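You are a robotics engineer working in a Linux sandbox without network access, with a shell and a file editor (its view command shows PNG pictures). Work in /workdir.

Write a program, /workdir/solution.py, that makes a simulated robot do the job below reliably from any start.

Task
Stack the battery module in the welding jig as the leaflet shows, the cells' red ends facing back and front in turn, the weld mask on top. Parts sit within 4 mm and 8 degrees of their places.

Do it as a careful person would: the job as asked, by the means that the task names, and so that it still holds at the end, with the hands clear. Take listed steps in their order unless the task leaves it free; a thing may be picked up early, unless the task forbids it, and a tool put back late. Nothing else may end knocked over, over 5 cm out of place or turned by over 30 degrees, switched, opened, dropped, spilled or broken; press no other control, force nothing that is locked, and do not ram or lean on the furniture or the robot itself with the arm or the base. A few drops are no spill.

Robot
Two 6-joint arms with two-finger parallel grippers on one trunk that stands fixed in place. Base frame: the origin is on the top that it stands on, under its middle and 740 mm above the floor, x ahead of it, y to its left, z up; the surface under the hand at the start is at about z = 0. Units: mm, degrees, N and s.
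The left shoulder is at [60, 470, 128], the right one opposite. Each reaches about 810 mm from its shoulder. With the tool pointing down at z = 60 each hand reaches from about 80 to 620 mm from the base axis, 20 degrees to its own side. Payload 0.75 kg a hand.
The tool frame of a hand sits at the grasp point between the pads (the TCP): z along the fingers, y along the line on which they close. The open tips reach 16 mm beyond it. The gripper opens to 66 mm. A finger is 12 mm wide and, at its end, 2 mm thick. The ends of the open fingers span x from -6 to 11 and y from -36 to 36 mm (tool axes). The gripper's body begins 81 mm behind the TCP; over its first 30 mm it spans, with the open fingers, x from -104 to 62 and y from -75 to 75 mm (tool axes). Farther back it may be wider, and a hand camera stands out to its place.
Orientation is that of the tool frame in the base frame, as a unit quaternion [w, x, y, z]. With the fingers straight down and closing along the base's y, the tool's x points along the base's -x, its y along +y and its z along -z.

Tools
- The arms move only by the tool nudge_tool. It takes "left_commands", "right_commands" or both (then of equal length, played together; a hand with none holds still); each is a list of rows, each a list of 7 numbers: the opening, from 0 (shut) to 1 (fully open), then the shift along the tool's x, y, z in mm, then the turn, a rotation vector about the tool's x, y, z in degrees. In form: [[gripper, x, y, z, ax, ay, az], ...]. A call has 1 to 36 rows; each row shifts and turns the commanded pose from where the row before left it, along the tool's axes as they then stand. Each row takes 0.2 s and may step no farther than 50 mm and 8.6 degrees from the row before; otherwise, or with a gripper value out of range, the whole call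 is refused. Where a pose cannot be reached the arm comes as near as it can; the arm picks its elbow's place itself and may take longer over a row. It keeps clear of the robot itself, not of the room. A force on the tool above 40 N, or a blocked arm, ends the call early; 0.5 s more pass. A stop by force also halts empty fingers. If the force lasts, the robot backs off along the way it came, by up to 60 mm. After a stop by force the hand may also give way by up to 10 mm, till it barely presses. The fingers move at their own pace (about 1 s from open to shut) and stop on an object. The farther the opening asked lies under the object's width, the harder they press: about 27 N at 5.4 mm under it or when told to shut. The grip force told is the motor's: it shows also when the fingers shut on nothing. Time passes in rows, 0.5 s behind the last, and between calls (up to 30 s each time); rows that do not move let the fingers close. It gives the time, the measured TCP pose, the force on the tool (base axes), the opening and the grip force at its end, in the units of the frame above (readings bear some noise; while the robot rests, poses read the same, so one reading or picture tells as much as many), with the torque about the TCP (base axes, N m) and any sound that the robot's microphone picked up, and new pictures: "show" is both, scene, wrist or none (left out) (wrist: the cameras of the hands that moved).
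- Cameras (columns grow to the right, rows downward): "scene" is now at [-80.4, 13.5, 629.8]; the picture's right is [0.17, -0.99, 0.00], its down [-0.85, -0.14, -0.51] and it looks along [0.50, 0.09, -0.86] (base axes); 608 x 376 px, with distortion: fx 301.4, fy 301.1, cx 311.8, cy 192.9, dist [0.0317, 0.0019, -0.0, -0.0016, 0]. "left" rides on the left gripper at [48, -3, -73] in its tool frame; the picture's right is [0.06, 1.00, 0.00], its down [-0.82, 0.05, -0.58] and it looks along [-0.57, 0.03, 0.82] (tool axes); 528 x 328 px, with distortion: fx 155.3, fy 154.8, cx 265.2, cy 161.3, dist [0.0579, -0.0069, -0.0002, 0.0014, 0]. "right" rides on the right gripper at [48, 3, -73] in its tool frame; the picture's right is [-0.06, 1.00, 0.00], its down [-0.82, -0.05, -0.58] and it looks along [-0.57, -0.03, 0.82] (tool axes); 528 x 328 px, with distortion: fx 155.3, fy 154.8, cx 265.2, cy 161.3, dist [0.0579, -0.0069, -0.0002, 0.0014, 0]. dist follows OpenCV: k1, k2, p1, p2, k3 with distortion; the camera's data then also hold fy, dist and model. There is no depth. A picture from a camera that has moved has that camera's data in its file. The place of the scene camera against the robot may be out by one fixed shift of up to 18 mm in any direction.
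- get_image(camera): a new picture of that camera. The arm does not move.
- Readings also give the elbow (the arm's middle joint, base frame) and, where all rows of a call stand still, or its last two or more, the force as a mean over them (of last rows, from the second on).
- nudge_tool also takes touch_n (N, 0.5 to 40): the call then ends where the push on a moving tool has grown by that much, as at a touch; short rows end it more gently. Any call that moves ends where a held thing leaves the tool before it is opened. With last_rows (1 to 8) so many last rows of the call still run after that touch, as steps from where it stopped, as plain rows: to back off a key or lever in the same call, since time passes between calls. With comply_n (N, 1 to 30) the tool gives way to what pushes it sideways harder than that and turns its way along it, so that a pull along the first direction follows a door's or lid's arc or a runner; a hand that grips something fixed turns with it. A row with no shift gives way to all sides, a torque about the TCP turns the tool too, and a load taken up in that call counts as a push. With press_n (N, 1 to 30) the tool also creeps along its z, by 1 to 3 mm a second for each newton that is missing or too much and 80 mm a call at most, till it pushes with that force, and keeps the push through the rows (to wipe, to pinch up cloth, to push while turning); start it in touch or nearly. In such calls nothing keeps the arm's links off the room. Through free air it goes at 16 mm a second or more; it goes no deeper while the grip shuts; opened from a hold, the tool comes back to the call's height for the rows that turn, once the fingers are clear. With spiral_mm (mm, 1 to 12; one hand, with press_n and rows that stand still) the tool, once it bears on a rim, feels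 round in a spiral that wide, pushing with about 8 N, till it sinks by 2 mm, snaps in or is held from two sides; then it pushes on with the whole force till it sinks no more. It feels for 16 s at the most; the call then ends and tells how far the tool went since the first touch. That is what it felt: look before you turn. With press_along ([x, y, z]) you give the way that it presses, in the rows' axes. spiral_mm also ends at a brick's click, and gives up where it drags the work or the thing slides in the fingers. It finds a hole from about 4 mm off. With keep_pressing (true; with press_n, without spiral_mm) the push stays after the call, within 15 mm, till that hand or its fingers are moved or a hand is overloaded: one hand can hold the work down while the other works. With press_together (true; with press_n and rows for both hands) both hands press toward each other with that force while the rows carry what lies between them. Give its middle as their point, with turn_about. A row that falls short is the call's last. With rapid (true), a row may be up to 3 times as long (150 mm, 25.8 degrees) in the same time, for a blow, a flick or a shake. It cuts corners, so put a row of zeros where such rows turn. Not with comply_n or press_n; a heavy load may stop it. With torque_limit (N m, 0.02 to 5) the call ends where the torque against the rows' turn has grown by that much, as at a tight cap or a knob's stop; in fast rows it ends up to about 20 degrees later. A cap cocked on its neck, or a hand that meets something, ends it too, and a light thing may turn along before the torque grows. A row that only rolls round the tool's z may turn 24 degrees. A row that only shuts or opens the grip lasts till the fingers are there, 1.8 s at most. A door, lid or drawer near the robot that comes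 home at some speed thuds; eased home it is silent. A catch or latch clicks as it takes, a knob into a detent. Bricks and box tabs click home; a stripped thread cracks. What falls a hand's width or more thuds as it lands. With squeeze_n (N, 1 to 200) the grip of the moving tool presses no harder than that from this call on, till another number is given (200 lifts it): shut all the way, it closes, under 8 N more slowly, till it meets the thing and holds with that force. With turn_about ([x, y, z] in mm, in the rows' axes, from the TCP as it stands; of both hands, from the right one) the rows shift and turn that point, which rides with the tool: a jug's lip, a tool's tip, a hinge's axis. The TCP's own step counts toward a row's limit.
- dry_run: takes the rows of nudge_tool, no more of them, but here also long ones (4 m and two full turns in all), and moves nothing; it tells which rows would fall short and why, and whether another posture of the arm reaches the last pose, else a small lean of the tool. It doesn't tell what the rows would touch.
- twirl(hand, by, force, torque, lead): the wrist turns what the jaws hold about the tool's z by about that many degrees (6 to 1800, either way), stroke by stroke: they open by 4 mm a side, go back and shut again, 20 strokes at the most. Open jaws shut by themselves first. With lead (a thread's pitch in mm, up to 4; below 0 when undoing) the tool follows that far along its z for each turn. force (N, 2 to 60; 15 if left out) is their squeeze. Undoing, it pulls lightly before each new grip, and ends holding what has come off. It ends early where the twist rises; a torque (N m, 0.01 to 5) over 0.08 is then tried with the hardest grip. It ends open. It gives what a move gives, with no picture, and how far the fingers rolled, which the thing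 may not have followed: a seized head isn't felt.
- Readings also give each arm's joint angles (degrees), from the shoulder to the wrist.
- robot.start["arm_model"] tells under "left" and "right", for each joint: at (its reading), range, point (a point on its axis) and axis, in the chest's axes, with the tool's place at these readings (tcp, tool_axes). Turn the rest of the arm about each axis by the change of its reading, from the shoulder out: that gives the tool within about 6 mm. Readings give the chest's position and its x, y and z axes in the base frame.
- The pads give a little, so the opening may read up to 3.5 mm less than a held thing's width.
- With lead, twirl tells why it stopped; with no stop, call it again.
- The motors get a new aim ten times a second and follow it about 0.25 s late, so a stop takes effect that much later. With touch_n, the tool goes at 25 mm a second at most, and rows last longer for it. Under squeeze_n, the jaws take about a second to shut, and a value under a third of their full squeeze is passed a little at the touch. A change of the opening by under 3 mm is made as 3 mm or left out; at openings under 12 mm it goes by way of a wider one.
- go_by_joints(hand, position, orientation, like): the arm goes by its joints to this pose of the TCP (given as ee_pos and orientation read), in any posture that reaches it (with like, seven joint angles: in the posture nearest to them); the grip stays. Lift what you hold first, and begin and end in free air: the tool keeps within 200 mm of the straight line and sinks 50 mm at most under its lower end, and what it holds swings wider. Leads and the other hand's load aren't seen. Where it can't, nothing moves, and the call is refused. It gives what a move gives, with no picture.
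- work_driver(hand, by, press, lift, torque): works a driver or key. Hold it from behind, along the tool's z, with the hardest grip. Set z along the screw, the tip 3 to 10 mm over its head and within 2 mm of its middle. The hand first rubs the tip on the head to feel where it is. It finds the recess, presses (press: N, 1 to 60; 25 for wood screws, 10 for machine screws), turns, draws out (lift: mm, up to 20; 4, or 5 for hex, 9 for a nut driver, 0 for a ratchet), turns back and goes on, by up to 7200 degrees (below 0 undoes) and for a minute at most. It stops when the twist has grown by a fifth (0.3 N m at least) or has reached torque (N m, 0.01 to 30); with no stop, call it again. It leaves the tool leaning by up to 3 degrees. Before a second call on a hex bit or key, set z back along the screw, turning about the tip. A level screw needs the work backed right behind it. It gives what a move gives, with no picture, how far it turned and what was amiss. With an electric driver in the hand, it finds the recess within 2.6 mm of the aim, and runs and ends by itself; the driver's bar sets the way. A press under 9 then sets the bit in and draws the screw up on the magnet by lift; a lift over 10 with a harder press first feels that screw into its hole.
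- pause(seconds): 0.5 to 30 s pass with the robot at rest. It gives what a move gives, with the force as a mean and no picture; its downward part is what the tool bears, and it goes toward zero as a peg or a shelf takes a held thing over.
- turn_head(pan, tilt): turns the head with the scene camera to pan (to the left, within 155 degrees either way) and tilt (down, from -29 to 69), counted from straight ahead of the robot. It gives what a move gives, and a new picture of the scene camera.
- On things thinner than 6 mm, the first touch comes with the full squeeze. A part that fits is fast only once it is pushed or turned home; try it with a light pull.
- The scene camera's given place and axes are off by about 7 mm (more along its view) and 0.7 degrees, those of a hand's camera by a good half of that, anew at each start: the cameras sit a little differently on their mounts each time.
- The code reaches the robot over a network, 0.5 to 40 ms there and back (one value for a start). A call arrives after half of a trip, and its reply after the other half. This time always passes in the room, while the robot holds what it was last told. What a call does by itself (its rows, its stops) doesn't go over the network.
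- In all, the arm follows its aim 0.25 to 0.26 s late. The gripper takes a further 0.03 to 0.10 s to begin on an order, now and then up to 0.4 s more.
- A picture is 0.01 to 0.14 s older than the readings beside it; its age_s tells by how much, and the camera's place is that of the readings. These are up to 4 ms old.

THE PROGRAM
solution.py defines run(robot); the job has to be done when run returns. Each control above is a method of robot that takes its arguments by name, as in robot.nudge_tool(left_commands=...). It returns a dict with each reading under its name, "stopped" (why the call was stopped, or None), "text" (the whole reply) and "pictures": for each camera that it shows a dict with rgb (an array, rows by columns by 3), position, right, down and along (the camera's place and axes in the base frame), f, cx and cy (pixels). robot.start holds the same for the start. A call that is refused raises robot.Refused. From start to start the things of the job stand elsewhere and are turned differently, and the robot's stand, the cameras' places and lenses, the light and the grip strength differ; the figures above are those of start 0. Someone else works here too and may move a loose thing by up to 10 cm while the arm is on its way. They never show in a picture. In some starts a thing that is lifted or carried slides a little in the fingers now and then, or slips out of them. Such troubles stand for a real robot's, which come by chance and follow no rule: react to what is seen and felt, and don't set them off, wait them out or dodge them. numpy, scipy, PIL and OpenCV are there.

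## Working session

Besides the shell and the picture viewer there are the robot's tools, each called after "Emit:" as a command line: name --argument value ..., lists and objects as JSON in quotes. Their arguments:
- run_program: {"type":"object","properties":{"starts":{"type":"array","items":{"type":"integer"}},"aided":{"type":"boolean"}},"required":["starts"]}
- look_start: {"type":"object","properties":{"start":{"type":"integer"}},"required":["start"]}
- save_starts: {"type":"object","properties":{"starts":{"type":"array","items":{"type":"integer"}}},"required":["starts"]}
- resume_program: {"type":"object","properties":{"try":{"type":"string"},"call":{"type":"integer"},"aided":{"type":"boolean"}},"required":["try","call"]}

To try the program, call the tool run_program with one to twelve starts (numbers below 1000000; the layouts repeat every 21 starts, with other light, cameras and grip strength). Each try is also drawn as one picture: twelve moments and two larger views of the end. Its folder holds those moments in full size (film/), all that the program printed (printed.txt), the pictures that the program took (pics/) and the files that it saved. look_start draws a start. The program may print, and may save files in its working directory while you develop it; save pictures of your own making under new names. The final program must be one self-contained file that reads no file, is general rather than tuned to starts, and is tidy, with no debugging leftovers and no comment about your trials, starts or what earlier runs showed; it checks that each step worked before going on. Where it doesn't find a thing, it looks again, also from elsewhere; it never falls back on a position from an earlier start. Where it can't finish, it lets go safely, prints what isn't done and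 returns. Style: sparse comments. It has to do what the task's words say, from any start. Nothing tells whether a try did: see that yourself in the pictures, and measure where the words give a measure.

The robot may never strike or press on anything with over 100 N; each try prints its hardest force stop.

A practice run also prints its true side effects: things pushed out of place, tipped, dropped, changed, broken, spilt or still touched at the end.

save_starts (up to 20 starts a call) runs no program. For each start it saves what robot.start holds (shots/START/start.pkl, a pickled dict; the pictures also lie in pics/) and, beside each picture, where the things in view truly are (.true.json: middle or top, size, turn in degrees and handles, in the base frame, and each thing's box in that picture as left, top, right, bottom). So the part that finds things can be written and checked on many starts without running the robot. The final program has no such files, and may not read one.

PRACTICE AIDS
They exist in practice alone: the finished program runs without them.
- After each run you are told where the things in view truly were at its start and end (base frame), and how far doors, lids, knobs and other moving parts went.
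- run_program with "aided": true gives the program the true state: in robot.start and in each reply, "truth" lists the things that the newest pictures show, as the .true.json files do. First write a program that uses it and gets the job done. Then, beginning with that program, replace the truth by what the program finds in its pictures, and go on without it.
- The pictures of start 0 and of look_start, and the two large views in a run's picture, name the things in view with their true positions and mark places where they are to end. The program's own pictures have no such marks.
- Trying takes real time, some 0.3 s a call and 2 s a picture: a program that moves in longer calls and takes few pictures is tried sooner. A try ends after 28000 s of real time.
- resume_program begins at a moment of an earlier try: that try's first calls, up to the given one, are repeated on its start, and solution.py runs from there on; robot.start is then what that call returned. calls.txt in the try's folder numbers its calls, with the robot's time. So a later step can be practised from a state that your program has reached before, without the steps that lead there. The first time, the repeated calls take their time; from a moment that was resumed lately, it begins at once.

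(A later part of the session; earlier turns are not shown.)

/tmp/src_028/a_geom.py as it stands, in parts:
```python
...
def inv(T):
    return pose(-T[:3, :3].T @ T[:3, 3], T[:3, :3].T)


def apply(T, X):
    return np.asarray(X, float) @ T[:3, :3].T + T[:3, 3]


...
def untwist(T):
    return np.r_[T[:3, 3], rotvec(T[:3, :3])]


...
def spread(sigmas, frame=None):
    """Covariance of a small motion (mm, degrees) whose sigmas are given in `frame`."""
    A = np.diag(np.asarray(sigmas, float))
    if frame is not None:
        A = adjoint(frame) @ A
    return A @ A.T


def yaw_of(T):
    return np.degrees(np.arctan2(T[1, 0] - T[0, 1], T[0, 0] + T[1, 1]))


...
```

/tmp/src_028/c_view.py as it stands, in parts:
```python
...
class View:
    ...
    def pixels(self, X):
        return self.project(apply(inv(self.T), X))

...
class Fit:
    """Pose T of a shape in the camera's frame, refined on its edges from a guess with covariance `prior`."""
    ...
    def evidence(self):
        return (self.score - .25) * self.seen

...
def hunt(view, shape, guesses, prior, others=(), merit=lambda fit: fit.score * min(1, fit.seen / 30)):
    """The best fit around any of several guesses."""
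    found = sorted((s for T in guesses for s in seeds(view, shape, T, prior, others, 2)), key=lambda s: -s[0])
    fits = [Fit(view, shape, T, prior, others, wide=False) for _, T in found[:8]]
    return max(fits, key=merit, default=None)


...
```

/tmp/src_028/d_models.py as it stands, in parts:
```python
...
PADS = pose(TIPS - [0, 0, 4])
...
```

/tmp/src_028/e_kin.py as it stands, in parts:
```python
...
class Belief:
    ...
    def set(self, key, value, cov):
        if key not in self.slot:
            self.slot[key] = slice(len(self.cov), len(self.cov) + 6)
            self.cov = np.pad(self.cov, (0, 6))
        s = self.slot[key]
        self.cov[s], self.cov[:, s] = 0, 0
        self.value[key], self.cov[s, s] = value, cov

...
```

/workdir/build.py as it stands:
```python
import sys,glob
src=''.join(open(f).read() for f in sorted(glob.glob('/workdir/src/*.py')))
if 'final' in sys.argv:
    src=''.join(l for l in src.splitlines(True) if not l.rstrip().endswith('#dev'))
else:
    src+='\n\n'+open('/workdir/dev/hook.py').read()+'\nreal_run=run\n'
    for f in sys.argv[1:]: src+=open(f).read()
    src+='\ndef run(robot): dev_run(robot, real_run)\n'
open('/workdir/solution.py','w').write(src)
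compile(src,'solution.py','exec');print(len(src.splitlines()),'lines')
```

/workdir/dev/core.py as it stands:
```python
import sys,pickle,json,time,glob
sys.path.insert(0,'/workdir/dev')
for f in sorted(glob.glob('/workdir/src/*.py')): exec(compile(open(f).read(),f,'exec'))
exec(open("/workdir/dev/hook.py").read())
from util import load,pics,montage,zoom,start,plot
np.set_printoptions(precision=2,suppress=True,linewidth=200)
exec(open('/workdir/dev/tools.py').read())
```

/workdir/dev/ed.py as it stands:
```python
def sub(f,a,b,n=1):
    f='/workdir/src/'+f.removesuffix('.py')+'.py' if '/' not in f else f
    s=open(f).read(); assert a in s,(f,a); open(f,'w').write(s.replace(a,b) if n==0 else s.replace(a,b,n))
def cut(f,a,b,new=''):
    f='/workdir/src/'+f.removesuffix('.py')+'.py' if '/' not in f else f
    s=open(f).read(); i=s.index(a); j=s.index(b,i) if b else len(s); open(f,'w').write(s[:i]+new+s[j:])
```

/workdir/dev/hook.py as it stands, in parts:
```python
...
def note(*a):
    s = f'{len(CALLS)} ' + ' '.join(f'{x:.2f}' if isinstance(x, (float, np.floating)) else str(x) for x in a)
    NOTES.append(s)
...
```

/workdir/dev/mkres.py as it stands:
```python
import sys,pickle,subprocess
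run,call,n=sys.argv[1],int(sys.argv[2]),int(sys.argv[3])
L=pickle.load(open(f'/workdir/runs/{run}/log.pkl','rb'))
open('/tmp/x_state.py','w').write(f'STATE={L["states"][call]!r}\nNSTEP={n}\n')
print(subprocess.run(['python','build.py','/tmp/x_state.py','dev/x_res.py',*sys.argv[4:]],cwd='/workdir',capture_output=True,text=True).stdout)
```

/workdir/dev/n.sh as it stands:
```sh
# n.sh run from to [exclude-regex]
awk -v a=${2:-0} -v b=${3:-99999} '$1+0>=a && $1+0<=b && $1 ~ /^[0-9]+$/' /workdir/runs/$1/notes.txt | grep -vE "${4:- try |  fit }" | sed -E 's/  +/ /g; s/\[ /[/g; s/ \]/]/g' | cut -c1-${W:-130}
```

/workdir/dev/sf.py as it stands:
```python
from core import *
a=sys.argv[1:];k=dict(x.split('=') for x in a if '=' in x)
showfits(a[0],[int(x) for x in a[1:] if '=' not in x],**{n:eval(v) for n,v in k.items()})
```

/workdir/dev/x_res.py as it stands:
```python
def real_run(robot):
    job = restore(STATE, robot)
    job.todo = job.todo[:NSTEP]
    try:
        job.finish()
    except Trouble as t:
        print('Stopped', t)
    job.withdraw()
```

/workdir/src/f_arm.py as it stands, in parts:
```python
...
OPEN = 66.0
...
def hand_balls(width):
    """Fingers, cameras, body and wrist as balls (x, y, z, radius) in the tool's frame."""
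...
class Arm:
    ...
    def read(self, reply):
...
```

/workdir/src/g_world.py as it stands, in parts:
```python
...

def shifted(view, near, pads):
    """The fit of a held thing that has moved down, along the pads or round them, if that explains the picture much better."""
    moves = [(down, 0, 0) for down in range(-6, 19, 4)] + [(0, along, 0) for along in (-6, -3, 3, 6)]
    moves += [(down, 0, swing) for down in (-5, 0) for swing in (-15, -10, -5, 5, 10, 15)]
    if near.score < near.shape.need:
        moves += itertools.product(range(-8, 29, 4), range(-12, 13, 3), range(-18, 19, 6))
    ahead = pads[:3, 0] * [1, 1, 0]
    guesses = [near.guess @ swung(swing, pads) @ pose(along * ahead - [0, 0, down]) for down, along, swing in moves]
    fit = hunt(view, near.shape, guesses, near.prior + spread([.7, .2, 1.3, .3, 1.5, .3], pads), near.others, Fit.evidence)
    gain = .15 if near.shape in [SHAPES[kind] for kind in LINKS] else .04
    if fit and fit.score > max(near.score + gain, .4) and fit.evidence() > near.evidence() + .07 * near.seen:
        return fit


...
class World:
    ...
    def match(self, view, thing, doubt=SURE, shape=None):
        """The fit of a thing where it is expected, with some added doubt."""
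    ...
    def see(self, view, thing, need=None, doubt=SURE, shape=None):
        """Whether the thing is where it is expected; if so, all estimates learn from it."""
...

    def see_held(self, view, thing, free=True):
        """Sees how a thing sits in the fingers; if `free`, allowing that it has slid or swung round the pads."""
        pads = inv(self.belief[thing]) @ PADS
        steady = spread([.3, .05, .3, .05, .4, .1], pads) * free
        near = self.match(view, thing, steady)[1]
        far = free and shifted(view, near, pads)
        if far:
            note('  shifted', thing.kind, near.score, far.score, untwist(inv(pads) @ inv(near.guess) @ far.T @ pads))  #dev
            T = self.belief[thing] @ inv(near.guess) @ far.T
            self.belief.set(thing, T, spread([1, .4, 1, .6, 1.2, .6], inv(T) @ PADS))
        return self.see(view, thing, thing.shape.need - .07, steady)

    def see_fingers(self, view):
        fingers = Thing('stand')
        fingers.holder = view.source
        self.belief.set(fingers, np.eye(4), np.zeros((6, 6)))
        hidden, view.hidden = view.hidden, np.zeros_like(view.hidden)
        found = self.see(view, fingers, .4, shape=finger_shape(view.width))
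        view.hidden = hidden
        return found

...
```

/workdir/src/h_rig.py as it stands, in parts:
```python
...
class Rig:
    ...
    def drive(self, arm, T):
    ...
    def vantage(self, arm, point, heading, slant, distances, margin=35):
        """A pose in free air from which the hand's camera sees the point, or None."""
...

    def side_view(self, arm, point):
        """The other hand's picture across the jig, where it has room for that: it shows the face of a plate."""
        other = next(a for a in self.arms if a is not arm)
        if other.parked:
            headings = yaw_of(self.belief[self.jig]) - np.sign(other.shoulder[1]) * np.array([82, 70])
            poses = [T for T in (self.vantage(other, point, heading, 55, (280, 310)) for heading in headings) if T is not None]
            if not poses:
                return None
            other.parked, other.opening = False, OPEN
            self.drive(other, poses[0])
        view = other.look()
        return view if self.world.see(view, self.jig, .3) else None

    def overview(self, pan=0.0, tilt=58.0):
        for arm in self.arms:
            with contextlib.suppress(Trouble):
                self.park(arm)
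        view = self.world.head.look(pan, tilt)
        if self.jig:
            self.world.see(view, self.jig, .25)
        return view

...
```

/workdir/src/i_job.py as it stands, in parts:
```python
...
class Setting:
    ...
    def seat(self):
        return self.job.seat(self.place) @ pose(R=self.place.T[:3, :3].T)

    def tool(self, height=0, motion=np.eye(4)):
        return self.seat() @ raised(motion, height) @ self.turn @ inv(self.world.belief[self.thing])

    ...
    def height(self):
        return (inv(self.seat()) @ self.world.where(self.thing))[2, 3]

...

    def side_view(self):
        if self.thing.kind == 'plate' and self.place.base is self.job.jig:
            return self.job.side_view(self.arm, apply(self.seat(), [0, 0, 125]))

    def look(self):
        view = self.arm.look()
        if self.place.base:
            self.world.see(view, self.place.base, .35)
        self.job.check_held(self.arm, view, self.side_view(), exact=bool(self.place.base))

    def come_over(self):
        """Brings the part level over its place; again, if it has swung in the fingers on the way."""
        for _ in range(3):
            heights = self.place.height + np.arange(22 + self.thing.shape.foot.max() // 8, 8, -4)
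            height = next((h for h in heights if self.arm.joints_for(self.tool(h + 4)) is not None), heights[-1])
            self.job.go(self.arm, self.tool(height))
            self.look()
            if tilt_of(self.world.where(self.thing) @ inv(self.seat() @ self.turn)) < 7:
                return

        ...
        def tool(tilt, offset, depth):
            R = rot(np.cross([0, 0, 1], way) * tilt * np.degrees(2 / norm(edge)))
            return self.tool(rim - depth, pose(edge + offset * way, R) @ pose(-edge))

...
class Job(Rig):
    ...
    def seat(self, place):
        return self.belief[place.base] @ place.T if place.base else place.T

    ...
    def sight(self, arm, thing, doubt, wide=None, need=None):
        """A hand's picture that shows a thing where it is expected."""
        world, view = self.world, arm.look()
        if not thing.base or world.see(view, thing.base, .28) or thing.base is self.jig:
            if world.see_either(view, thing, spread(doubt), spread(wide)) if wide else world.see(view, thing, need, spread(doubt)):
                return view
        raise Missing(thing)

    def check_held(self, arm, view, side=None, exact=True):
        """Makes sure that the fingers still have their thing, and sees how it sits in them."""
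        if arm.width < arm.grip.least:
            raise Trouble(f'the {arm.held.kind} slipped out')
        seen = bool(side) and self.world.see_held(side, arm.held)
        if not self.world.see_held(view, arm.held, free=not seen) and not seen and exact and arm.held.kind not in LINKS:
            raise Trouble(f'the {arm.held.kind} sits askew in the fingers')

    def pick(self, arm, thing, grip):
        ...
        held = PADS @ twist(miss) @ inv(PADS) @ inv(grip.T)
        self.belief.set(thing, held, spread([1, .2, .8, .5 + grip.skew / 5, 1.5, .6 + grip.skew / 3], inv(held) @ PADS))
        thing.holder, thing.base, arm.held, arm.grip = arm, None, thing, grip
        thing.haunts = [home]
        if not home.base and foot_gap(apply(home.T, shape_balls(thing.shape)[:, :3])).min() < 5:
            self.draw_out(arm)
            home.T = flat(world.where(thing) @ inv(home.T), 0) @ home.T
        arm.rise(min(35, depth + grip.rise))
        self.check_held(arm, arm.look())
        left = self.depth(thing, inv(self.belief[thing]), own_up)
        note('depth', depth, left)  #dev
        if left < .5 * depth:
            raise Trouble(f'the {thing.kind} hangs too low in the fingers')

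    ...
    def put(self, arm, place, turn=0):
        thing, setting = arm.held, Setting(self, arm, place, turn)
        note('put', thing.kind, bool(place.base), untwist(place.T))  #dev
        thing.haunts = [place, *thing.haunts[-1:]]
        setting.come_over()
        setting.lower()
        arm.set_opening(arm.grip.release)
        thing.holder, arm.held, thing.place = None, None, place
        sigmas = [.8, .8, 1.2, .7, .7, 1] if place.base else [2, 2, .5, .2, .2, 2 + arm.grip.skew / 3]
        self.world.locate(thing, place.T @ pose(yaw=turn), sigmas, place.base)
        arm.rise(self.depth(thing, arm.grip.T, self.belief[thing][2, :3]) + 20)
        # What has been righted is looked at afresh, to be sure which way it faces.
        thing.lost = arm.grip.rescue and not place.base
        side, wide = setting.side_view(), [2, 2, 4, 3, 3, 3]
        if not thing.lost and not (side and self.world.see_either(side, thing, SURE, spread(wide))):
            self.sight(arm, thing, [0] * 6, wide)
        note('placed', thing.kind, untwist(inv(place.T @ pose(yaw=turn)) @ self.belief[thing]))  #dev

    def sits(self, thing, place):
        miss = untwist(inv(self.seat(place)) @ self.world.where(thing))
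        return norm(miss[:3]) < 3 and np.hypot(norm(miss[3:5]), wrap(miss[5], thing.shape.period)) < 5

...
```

View /workdir/pics/a.png

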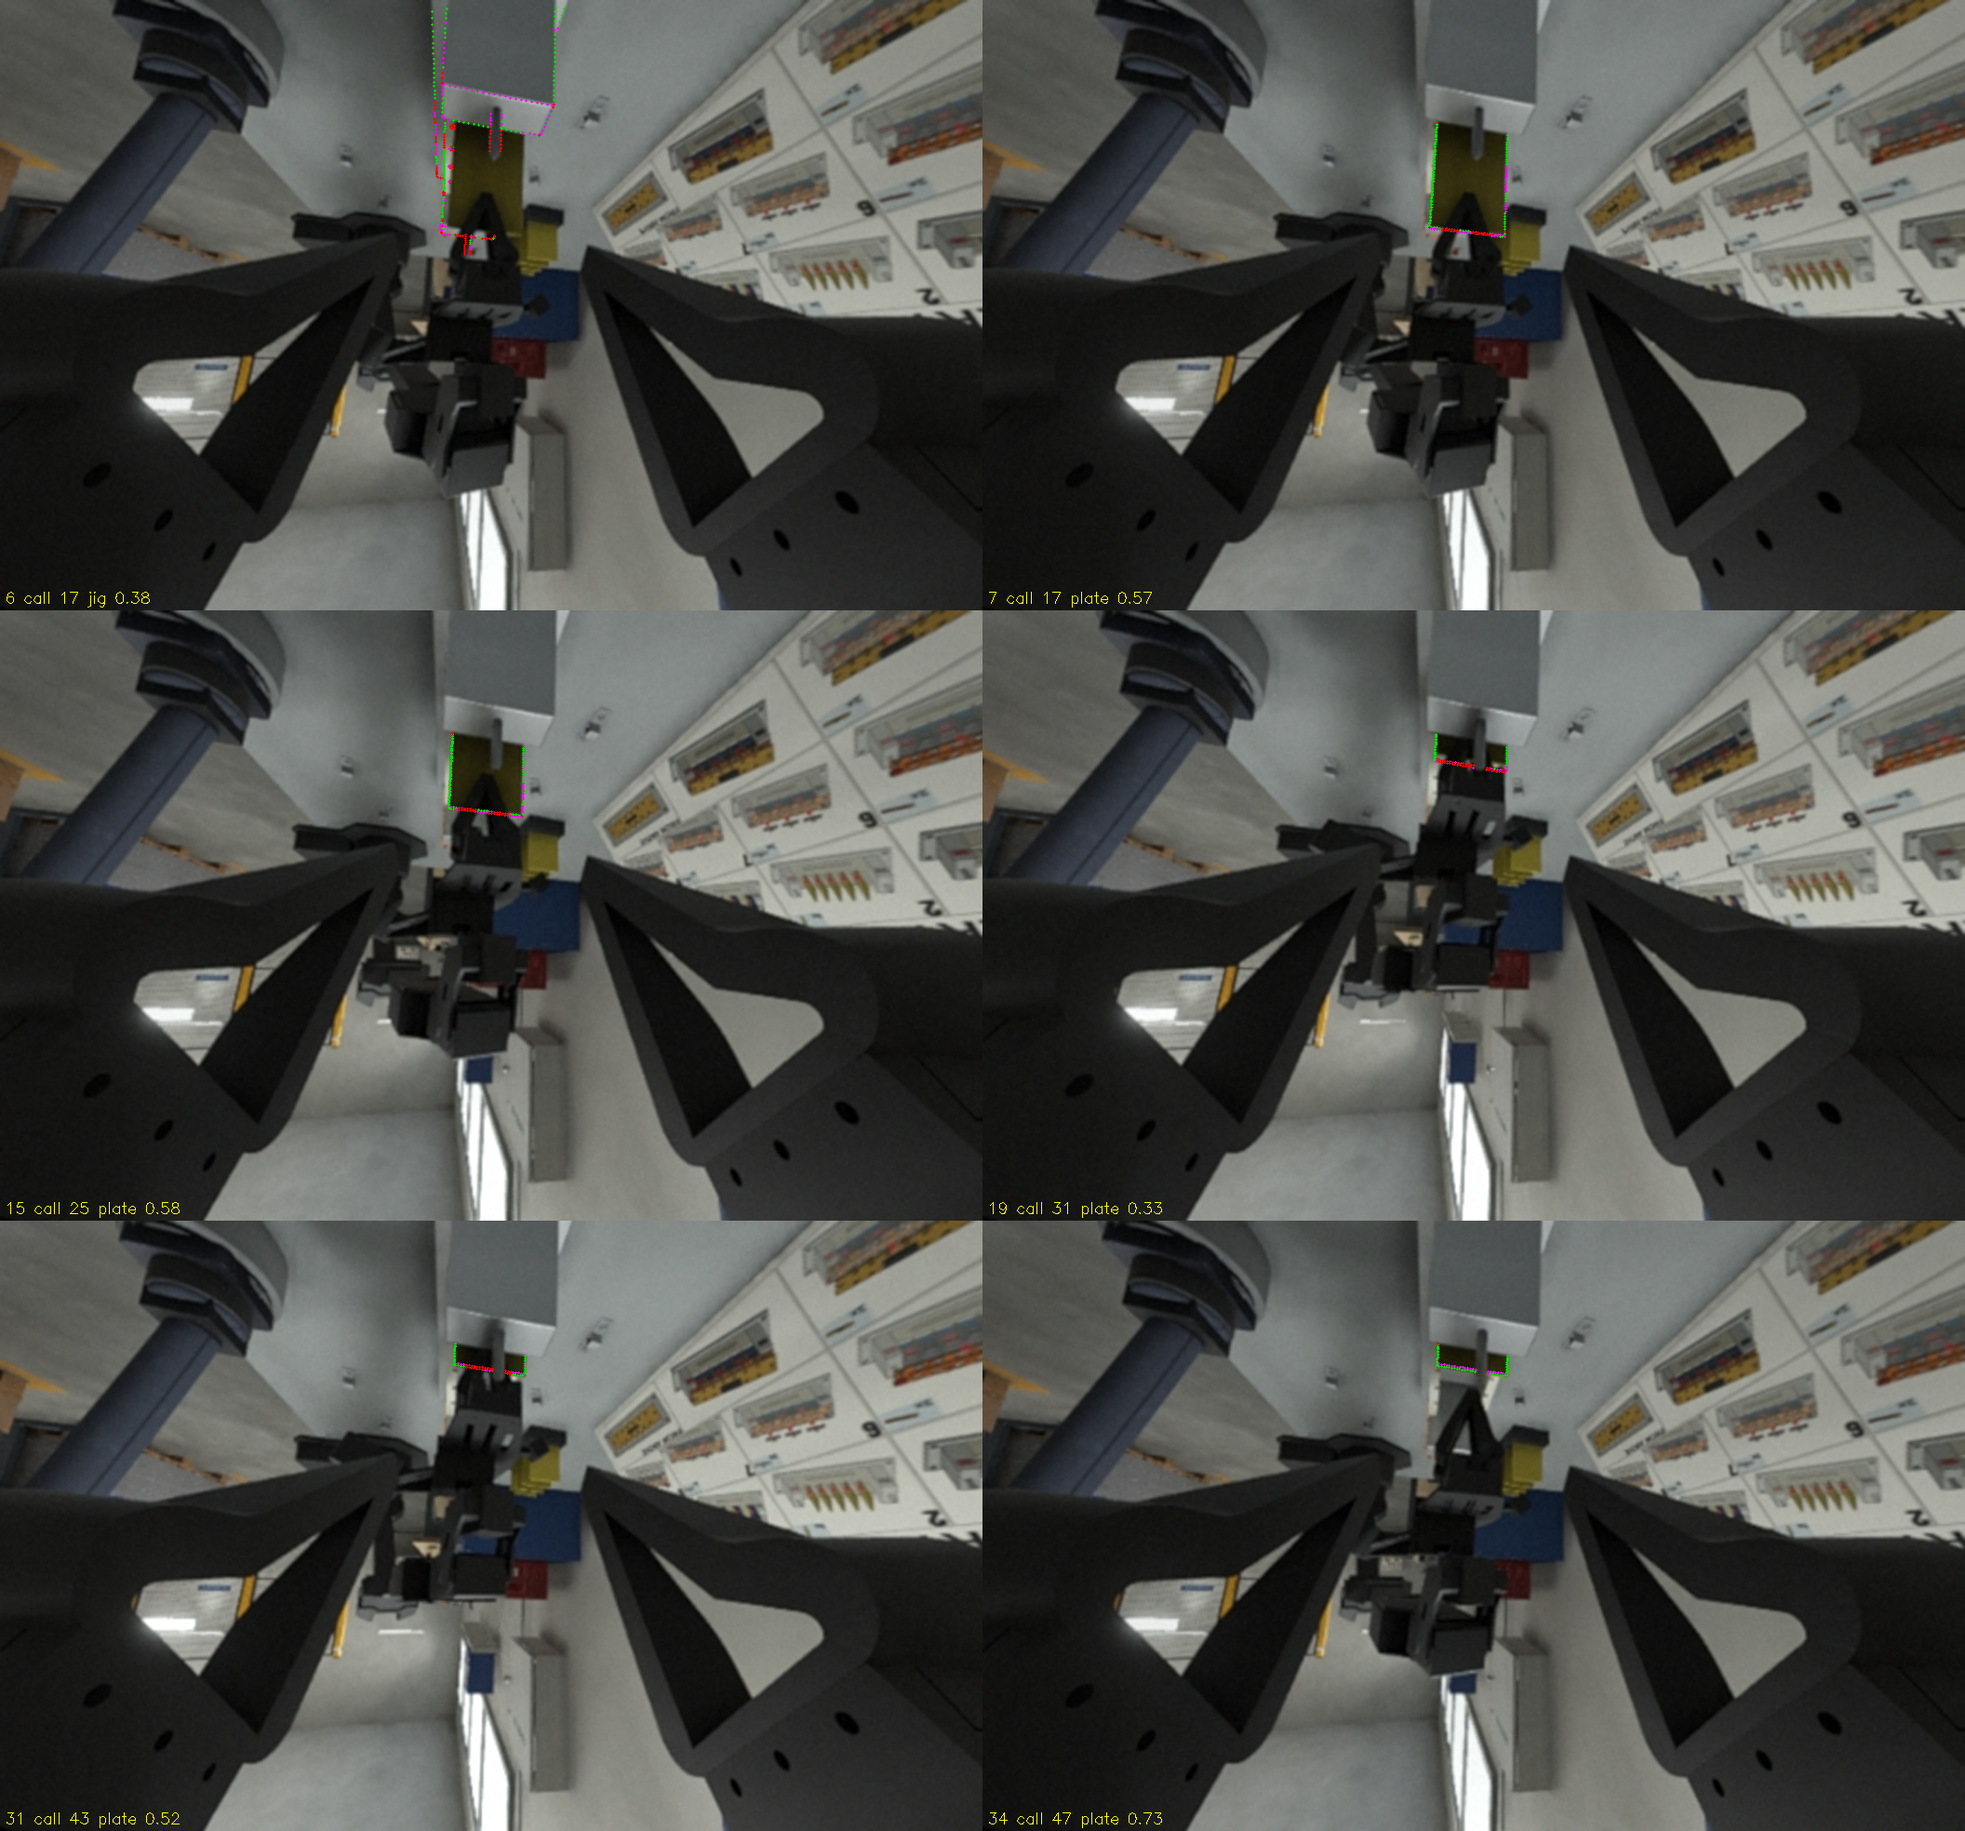

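```bash
cd /workdir; cat > /tmp/e3.py <<'EOF'
exec(open('/workdir/dev/ed.py').read())
cut('g_world', '    def see_held(self', '    def see_fingers', '''    def see_held(self, views, thing):
        """Sees how a thing sits in the fingers, allowing that it has slid or swung round the pads."""
        held = self.belief[thing]
        pads = inv(held) @ PADS
        steady, loose = spread([.3, .05, .3, .05, .4, .1], pads), spread([.7, .2, 1.3, .3, 1.5, .3], pads)
        nears = [self.match(view, thing, steady)[1] for view in views]
        moves = []
        for near, far in ((near, shifted(near, pads, loose)) for near in nears):
            if far:
                move = inv(near.guess) @ far.T
                others = [Fit(n.view, n.shape, n.guess @ move, n.prior + loose / 2, n.others).evidence() - n.evidence() for n in nears if n is not near]
                moves.append((far.evidence() - near.evidence() + sum(others) - .05 * sum(n.seen for n in nears), move))
                note('  shifted', thing.kind, near.view.source.hand, near.score, far.score, untwist(inv(pads) @ move @ pads), others, moves[-1][0])  #dev
        gain, move = max(moves, key=lambda m: m[0], default=(0, None))
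        if gain > 0:
            self.belief.set(thing, held @ move, spread([1, .4, 1, .6, 1.2, .6], inv(held @ move) @ PADS))
        return any([self.see(view, thing, thing.shape.need - .07, steady / len(views)) for view in views])

''')
sub('g_world', 'def shifted(view, near, pads):', 'def shifted(near, pads, doubt):')
sub('g_world', '''hunt(view, near.shape, guesses, near.prior + spread([.7, .2, 1.3, .3, 1.5, .3], pads), near.others''', '''hunt(near.view, near.shape, guesses, near.prior + doubt, near.others''')
sub('i_job', '''    def side_view(self):
        if self.thing.kind == 'plate' and self.place.base is self.job.jig:
            return self.job.side_view(self.arm, apply(self.seat(), [0, 0, 125]))

    def look(self):
        view = self.arm.look()
        if self.place.base:
            self.world.see(view, self.place.base, .35)
        self.job.check_held(self.arm, view, self.side_view(), exact=bool(self.place.base))
''', '''    def look(self):
        views = [self.arm.look()]
        if self.place.base:
            self.world.see(views[0], self.place.base, .35)
        # The hand's own camera sees a plate edge-on.
        if self.thing.kind == 'plate' and self.place.base is self.job.jig and self.height() > 40:
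            views[:0] = self.job.side_views(self.arm, apply(self.seat(), [0, 0, 135]))
        self.job.check_held(self.arm, views, exact=bool(self.place.base))
''')
sub('i_job', '''    def check_held(self, arm, view, side=None, exact=True):''', '''    def check_held(self, arm, views, exact=True):''')
sub('i_job', '''        seen = bool(side) and self.world.see_held(side, arm.held)
        if not self.world.see_held(view, arm.held, free=not seen) and not seen and exact''', '''        if not self.world.see_held(views, arm.held) and exact''')
sub('i_job', 'self.check_held(arm, arm.look())', 'self.check_held(arm, [arm.look()])')
cut('i_job', '        # What has been righted', "        note('placed'", '''        # What has been righted, or seems not to sit, is looked at afresh.
        thing.lost = arm.grip.rescue and not place.base
        if not thing.lost:
            self.sight(arm, thing, [0] * 6, [2, 2, 4, 3, 3, 3])
            thing.lost = place.base is self.jig and not self.sits(thing, place)
''')
sub('i_job', '''np.arange(22 + self.thing.shape.foot.max() // 8, 8, -4)''', '''np.arange(42 if self.thing.kind == 'plate' else 22 + self.thing.shape.foot.max() // 8, 8, -4)''')
cut('h_rig', '    def side_view(self', '    def overview', '''    def side_views(self, arm, point):
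        """The other hand's picture along the jig of what this hand holds, if it has room for one."""
        other = next(a for a in self.arms if a is not arm)
        if other.parked:
            headings = yaw_of(self.belief[self.jig]) - np.sign(other.shoulder[1]) * np.array([82, 70])
            poses = [T for T in (self.vantage(other, point, heading, 54, (320, 350)) for heading in headings) if T is not None]
            if not poses:
                return []
            other.parked, other.opening = False, OPEN
            self.drive(other, poses[0])
        view, balls = other.look(), hand_balls(arm.width)
        for part in (balls[balls[:, 3] == 0], balls[balls[:, 3] > 0]):
            cv2.fillConvexPoly(view.hidden, cv2.convexHull(np.round(view.pixels(apply(arm.tool(), part[:, :3]))).astype(np.int32)), 1)
        return [view] if self.world.see(view, self.jig, .3) else []

''')
EOF
python /tmp/e3.py; python dev/mkres.py 028_start56 78 5
```

```text
2230 lines
```

Emit:
resume_program --try "028_start56" --call 78

```text
start 56: the program ran to its end; ended at 527 s after 203 calls; force stops 0; side effects: none; picture: runs/030_start56/film.png
truly, at the start (base frame, mm): small battery cell middle [290.0, 382.0, 65.0], turned -92.0 degrees; small battery cell middle [288.0, 320.0, 65.0], turned -92.0 degrees; small battery cell middle [286.0, 258.0, 65.0], turned -92.0 degrees; small battery cell middle [394.0, 379.0, 65.0], turned -92.0 degrees; small battery cell middle [392.0, 317.0, 65.0], turned -92.0 degrees; small battery cell middle [390.0, 255.0, 65.0], turned -92.0 degrees; insulating plate middle [408.0, -261.0, 57.0], turned -97.0 degrees; insulating plate middle [403.0, -297.0, 57.0], turned -97.0 degrees; insulating plate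 middle [398.0, -332.0, 57.0], turned -97.0 degrees; insulating plate middle [394.0, -368.0, 57.0], turned -97.0 degrees; insulating plate middle [389.0, -404.0, 57.0], turned -97.0 degrees; link carrier middle [231.0, -323.0, 7.0], turned -91.0 degrees; cell link middle [56.0, -179.0, 8.0], turned -104.0 degrees; cell link middle [305.0, -259.0, 8.0], turned -81.0 degrees; cell link middle [382.0, -22.0, 8.0], turned 81.0 degrees; cell link middle [86.0, -309.0, 8.0], turned -119.0 degrees
truly, at the end (base frame, mm): small battery cell middle [290.0, 382.0, 65.0], turned -92.0 degrees; small battery cell middle [288.0, 320.0, 65.0], turned -92.0 degrees; small battery cell middle [286.0, 258.0, 65.0], turned -92.0 degrees; small battery cell middle [394.0, 379.0, 65.0], turned -92.0 degrees; small battery cell middle [392.0, 317.0, 65.0], turned -92.0 degrees; small battery cell middle [390.0, 255.0, 65.0], turned -92.0 degrees; insulating plate middle [249.0, -94.0, 63.0], turned 90.0 degrees; insulating plate middle [248.0, -62.0, 63.0], turned 90.0 degrees; insulating plate middle [249.0, -30.0, 63.0], turned 90.0 degrees; insulating plate middle [248.0, 2.0, 63.0], turned 90.0 degrees; insulating plate middle [248.0, 35.0, 63.0], turned -90.0 degrees; link carrier middle [231.0, -323.0, 7.0], turned -91.0 degrees; cell link middle [56.0, -179.0, 8.0], turned -104.0 degrees; cell link middle [305.0, -259.0, 8.0], turned -81.0 degrees; cell link middle [382.0, -22.0, 8.0], turned 81.0 degrees; cell link middle [86.0, -309.0, 8.0], turned -119.0 degrees
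calls 203 wall 373 cpu 20
```

```bash
cd /workdir; W=130 bash dev/n.sh 030_start56 0 203 'try|jig|rack|sink|grip|width|depth' | cut -c1-130 | head -75; cd dev; python sf.py 030_start56 6 7 11 15 s=3 cols=2 "crop=(150,0,230,200)"
```

```text
0 checkpoint 5
0 carry plate right [386.7 -409.2 6. 0. -0. 172.4] lean 0.00 3 0.00 False
2 fit 1 plate 0.65 77 [1.1 0.5 -0.2 0.8 0.2 -0.2] chi 1.29
4 fit 3 plate 0.67 84 [-0. 0.5 0.2 0.2 0.1 -0.2] chi 0.90
8 fit 4 plate held 0.68 132 [-0.8 0. 0.9 0. 0.3 0.] chi 1.09
8 put plate True [0. 64.6 12. 0. 0. 0.]
12 fit 7 plate held 0.61 110 [0.1 0.5 -0.6 0. 0.3 -0.1] chi 1.35
12 fit 8 plate held 0.59 134 [0.2 -0.1 0.2 -0.1 0.1 0.] chi 1.16
15 fit 11 plate held 0.72 69 [-0.1 0.2 -0.3 0. -0.1 -0.] chi 0.65
15 fit 12 plate held 0.61 134 [0.5 -0.1 -0.1 -0. -0.2 -0.1] chi 1.10
21 peck True [-0.3 -0.4 -0.8 -0.2 -0.3 0.3]
24 fit 15 plate held 0.68 46 [-0.1 0.2 -0.3 -0. -0. -0.] chi 0.60
24 fit 16 plate held 0.56 134 [0.3 -0.1 -0.6 -0. -0.1 -0.1] chi 1.58
29 fit 18 plate held 0.63 87 [0.3 -0.2 0.2 0.1 -0.4 -0.1] chi 1.78
29 seat 0.33 0.51 [0.7 -1.1 -0.3 -0.4 -0.3 -0.3]
33 fit 20 plate 0.60 118 [0. 1. 0.1 0.8 0.1 -0.] chi 1.60
33 placed plate [0. 0.9 0.1 0.7 0.1 -0.]
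33 checkpoint 4
33 carry plate right [394.4 -368.7 6.4 0.2 0.2 172.4] lean 0.00 3 0.00 False
36 fit 22 plate 0.67 80 [0.9 0.5 -0.1 0.7 0.3 -0.3] chi 1.18
38 fit 24 plate 0.68 87 [-0.2 0.1 -0.1 0.1 0.2 -0.1] chi 0.54
42 fit 25 plate held 0.67 133 [-1.2 -0.3 1.3 -0.2 0.4 0.] chi 1.68
42 put plate True [0. 32.3 12. 0. 0. 0.]
46 shifted plate left 0.42 0.60 [0.6 0.4 5.5 -0.1 -0.7 0.] [np.float64(17.179062964930978)] 28.24
46 shifted plate right 0.52 0.67 [-1.5 0.1 7.2 -0.1 0.1 -0.] [np.float64(15.639395990569142)] 23.61
46 fit 28 plate held 0.59 99 [-0.1 -0.1 -0.3 -0.1 0. -0.] chi 0.36
46 fit 29 plate held 0.67 127 [1.1 -0.2 -0.7 0.1 -0.1 0.1] chi 2.28
49 fit 32 plate held 0.71 97 [0. -0.2 -0.2 -0. -0.1 -0.] chi 0.73
49 fit 33 plate held 0.62 128 [-0.1 -0.1 0.1 -0. 0.3 0.] chi 1.00
61 peck False [-1.6 -2. -3. -0.8 0.2 -0.4]
65 shifted plate left 0.68 0.75 [0.6 -0.2 -0. -0. -0.5 -0.] [np.float64(0.06507214140995643)] 0.42
65 fit 36 plate held 0.75 75 [-0. -0.2 -0.1 -0. 0. -0.1] chi 0.32
65 fit 37 plate held 0.62 129 [0.3 -0.1 0.1 -0.2 0.4 0.1] chi 1.81
77 peck False [-0.6 -0.1 -0.2 -0.1 0.3 -0.2]
80 shifted plate left 0.72 0.77 [0.5 -0.2 0.2 -0. -0.6 -0.] [np.float64(-0.21244285215813363)] 0.51
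80 fit 40 plate held 0.77 64 [-0.1 -0.2 -0.1 -0. 0.2 -0.] chi 0.37
80 fit 41 plate held 0.62 126 [0.1 0.4 0.7 0.1 0.4 -0.] chi 1.98
84 fit 43 plate held 0.63 119 [-0.2 -0.4 -0.4 -0.4 0.1 0.2] chi 2.30
84 seat 0.36 0.46 [-0.1 -0.2 -0.4 0.2 -0.2 0.1]
88 fit 45 plate 0.60 116 [-0. -0.5 -0.1 -0.3 -0.1 -0.1] chi 0.81
88 placed plate [-0. -0.5 -0.1 -0.3 -0.1 -0.1]
88 checkpoint 3
88 carry plate right [399. -332.9 6.3 0.3 0.2 172.4] lean 0.00 3 0.00 False
91 fit 47 plate 0.68 99 [0.5 0.4 -0.4 0.6 0.6 -0.2] chi 1.29
93 fit 49 plate 0.72 109 [-0.1 0.2 0.2 0.1 0.1 -0.1] chi 0.56
102 fit 50 plate held 0.68 134 [-0.6 -0. 1.1 0. 0.3 0.] chi 1.23
102 put plate True [0. 0. 12. 0. 0. 0.]
106 fit 53 plate held 0.60 98 [-0.1 -0.2 0.4 -0.1 -0. -0.] chi 0.88
106 fit 54 plate held 0.66 135 [0.4 0. -0.4 0. -0. -0.] chi 1.42
109 fit 57 plate held 0.69 63 [0.1 -0.1 -0.1 0. -0. -0.] chi 0.31
109 fit 58 plate held 0.65 136 [-0.1 -0. -0.1 -0. 0.2 0.] chi 0.78
114 peck True [0.1 0.4 0.9 0. -0.3 -0.5]
117 fit 61 plate held 0.77 69 [-0.1 -0.1 -0.2 0. -0.2 -0.] chi 0.92
117 fit 62 plate held 0.61 150 [0.4 -0.2 0.2 -0.3 -0.1 0.] chi 2.09
122 fit 64 plate held 0.66 129 [-0.2 -0.1 -0.2 -0.2 0.2 0.] chi 1.36
122 seat 0.21 0.24 [-1.2 -0.2 -0.2 0.3 -0. -0.2]
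126 fit 66 plate 0.61 114 [0.3 -1.2 0.3 -0.7 0.3 0.] chi 1.82
126 placed plate [0.3 -1.1 0.3 -0.7 0.3 0.]
126 checkpoint 2
126 carry plate right [403.7 -297.2 6.2 0.4 0.3 172.3] lean 0.00 3 0.00 False
129 fit 68 plate 0.72 99 [0.7 -0.5 -0.2 0. 0.5 -0.2] chi 0.88
131 fit 70 plate 0.69 86 [-0.1 0.1 -0.1 0.2 0. 0.1] chi 0.60
142 fit 71 plate held 0.67 133 [-1.4 -0. 1. 0. 0.4 -0.] chi 1.43
142 put plate True [0. -32.3 12. 0. 0. 0.]
146 fit 74 plate held 0.63 98 [0.2 -0.4 0.5 -0.1 -0.1 -0.] chi 1.02
146 fit 75 plate held 0.72 134 [0.4 0. -0.5 -0. 0. 0.] chi 1.45
149 fit 78 plate held 0.69 79 [-0.1 -0.1 -0.2 0. -0. -0.] chi 0.54
149 fit 79 plate held 0.66 136 [-0.2 -0. -0.1 -0. 0.3 0.] chi 1.03
151 peck True [0.4 -0. -0.2 -0.4 -0.3 -0.3]
154 fit 82 plate held 0.70 68 [0.1 0.1 -0.2 0. -0.1 0.] chi 0.49
154 fit 83 plate held 0.66 123 [0. 0. -0. 0. 0.1 0.] chi 0.39
159 fit 85 plate held 0.67 112 [0. -0. -0. -0.1 0. 0.2] chi 1.23
159 seat -0.02 0.06 [-0.7 -0.5 0. -0. -0.1 -0.]
163 fit 87 plate 0.64 102 [-0. -0. -0.5 -0.2 0.1 0.2] chi 0.52
163 placed plate [-0. -0. -0.4 -0.2 0.1 0.2]
```

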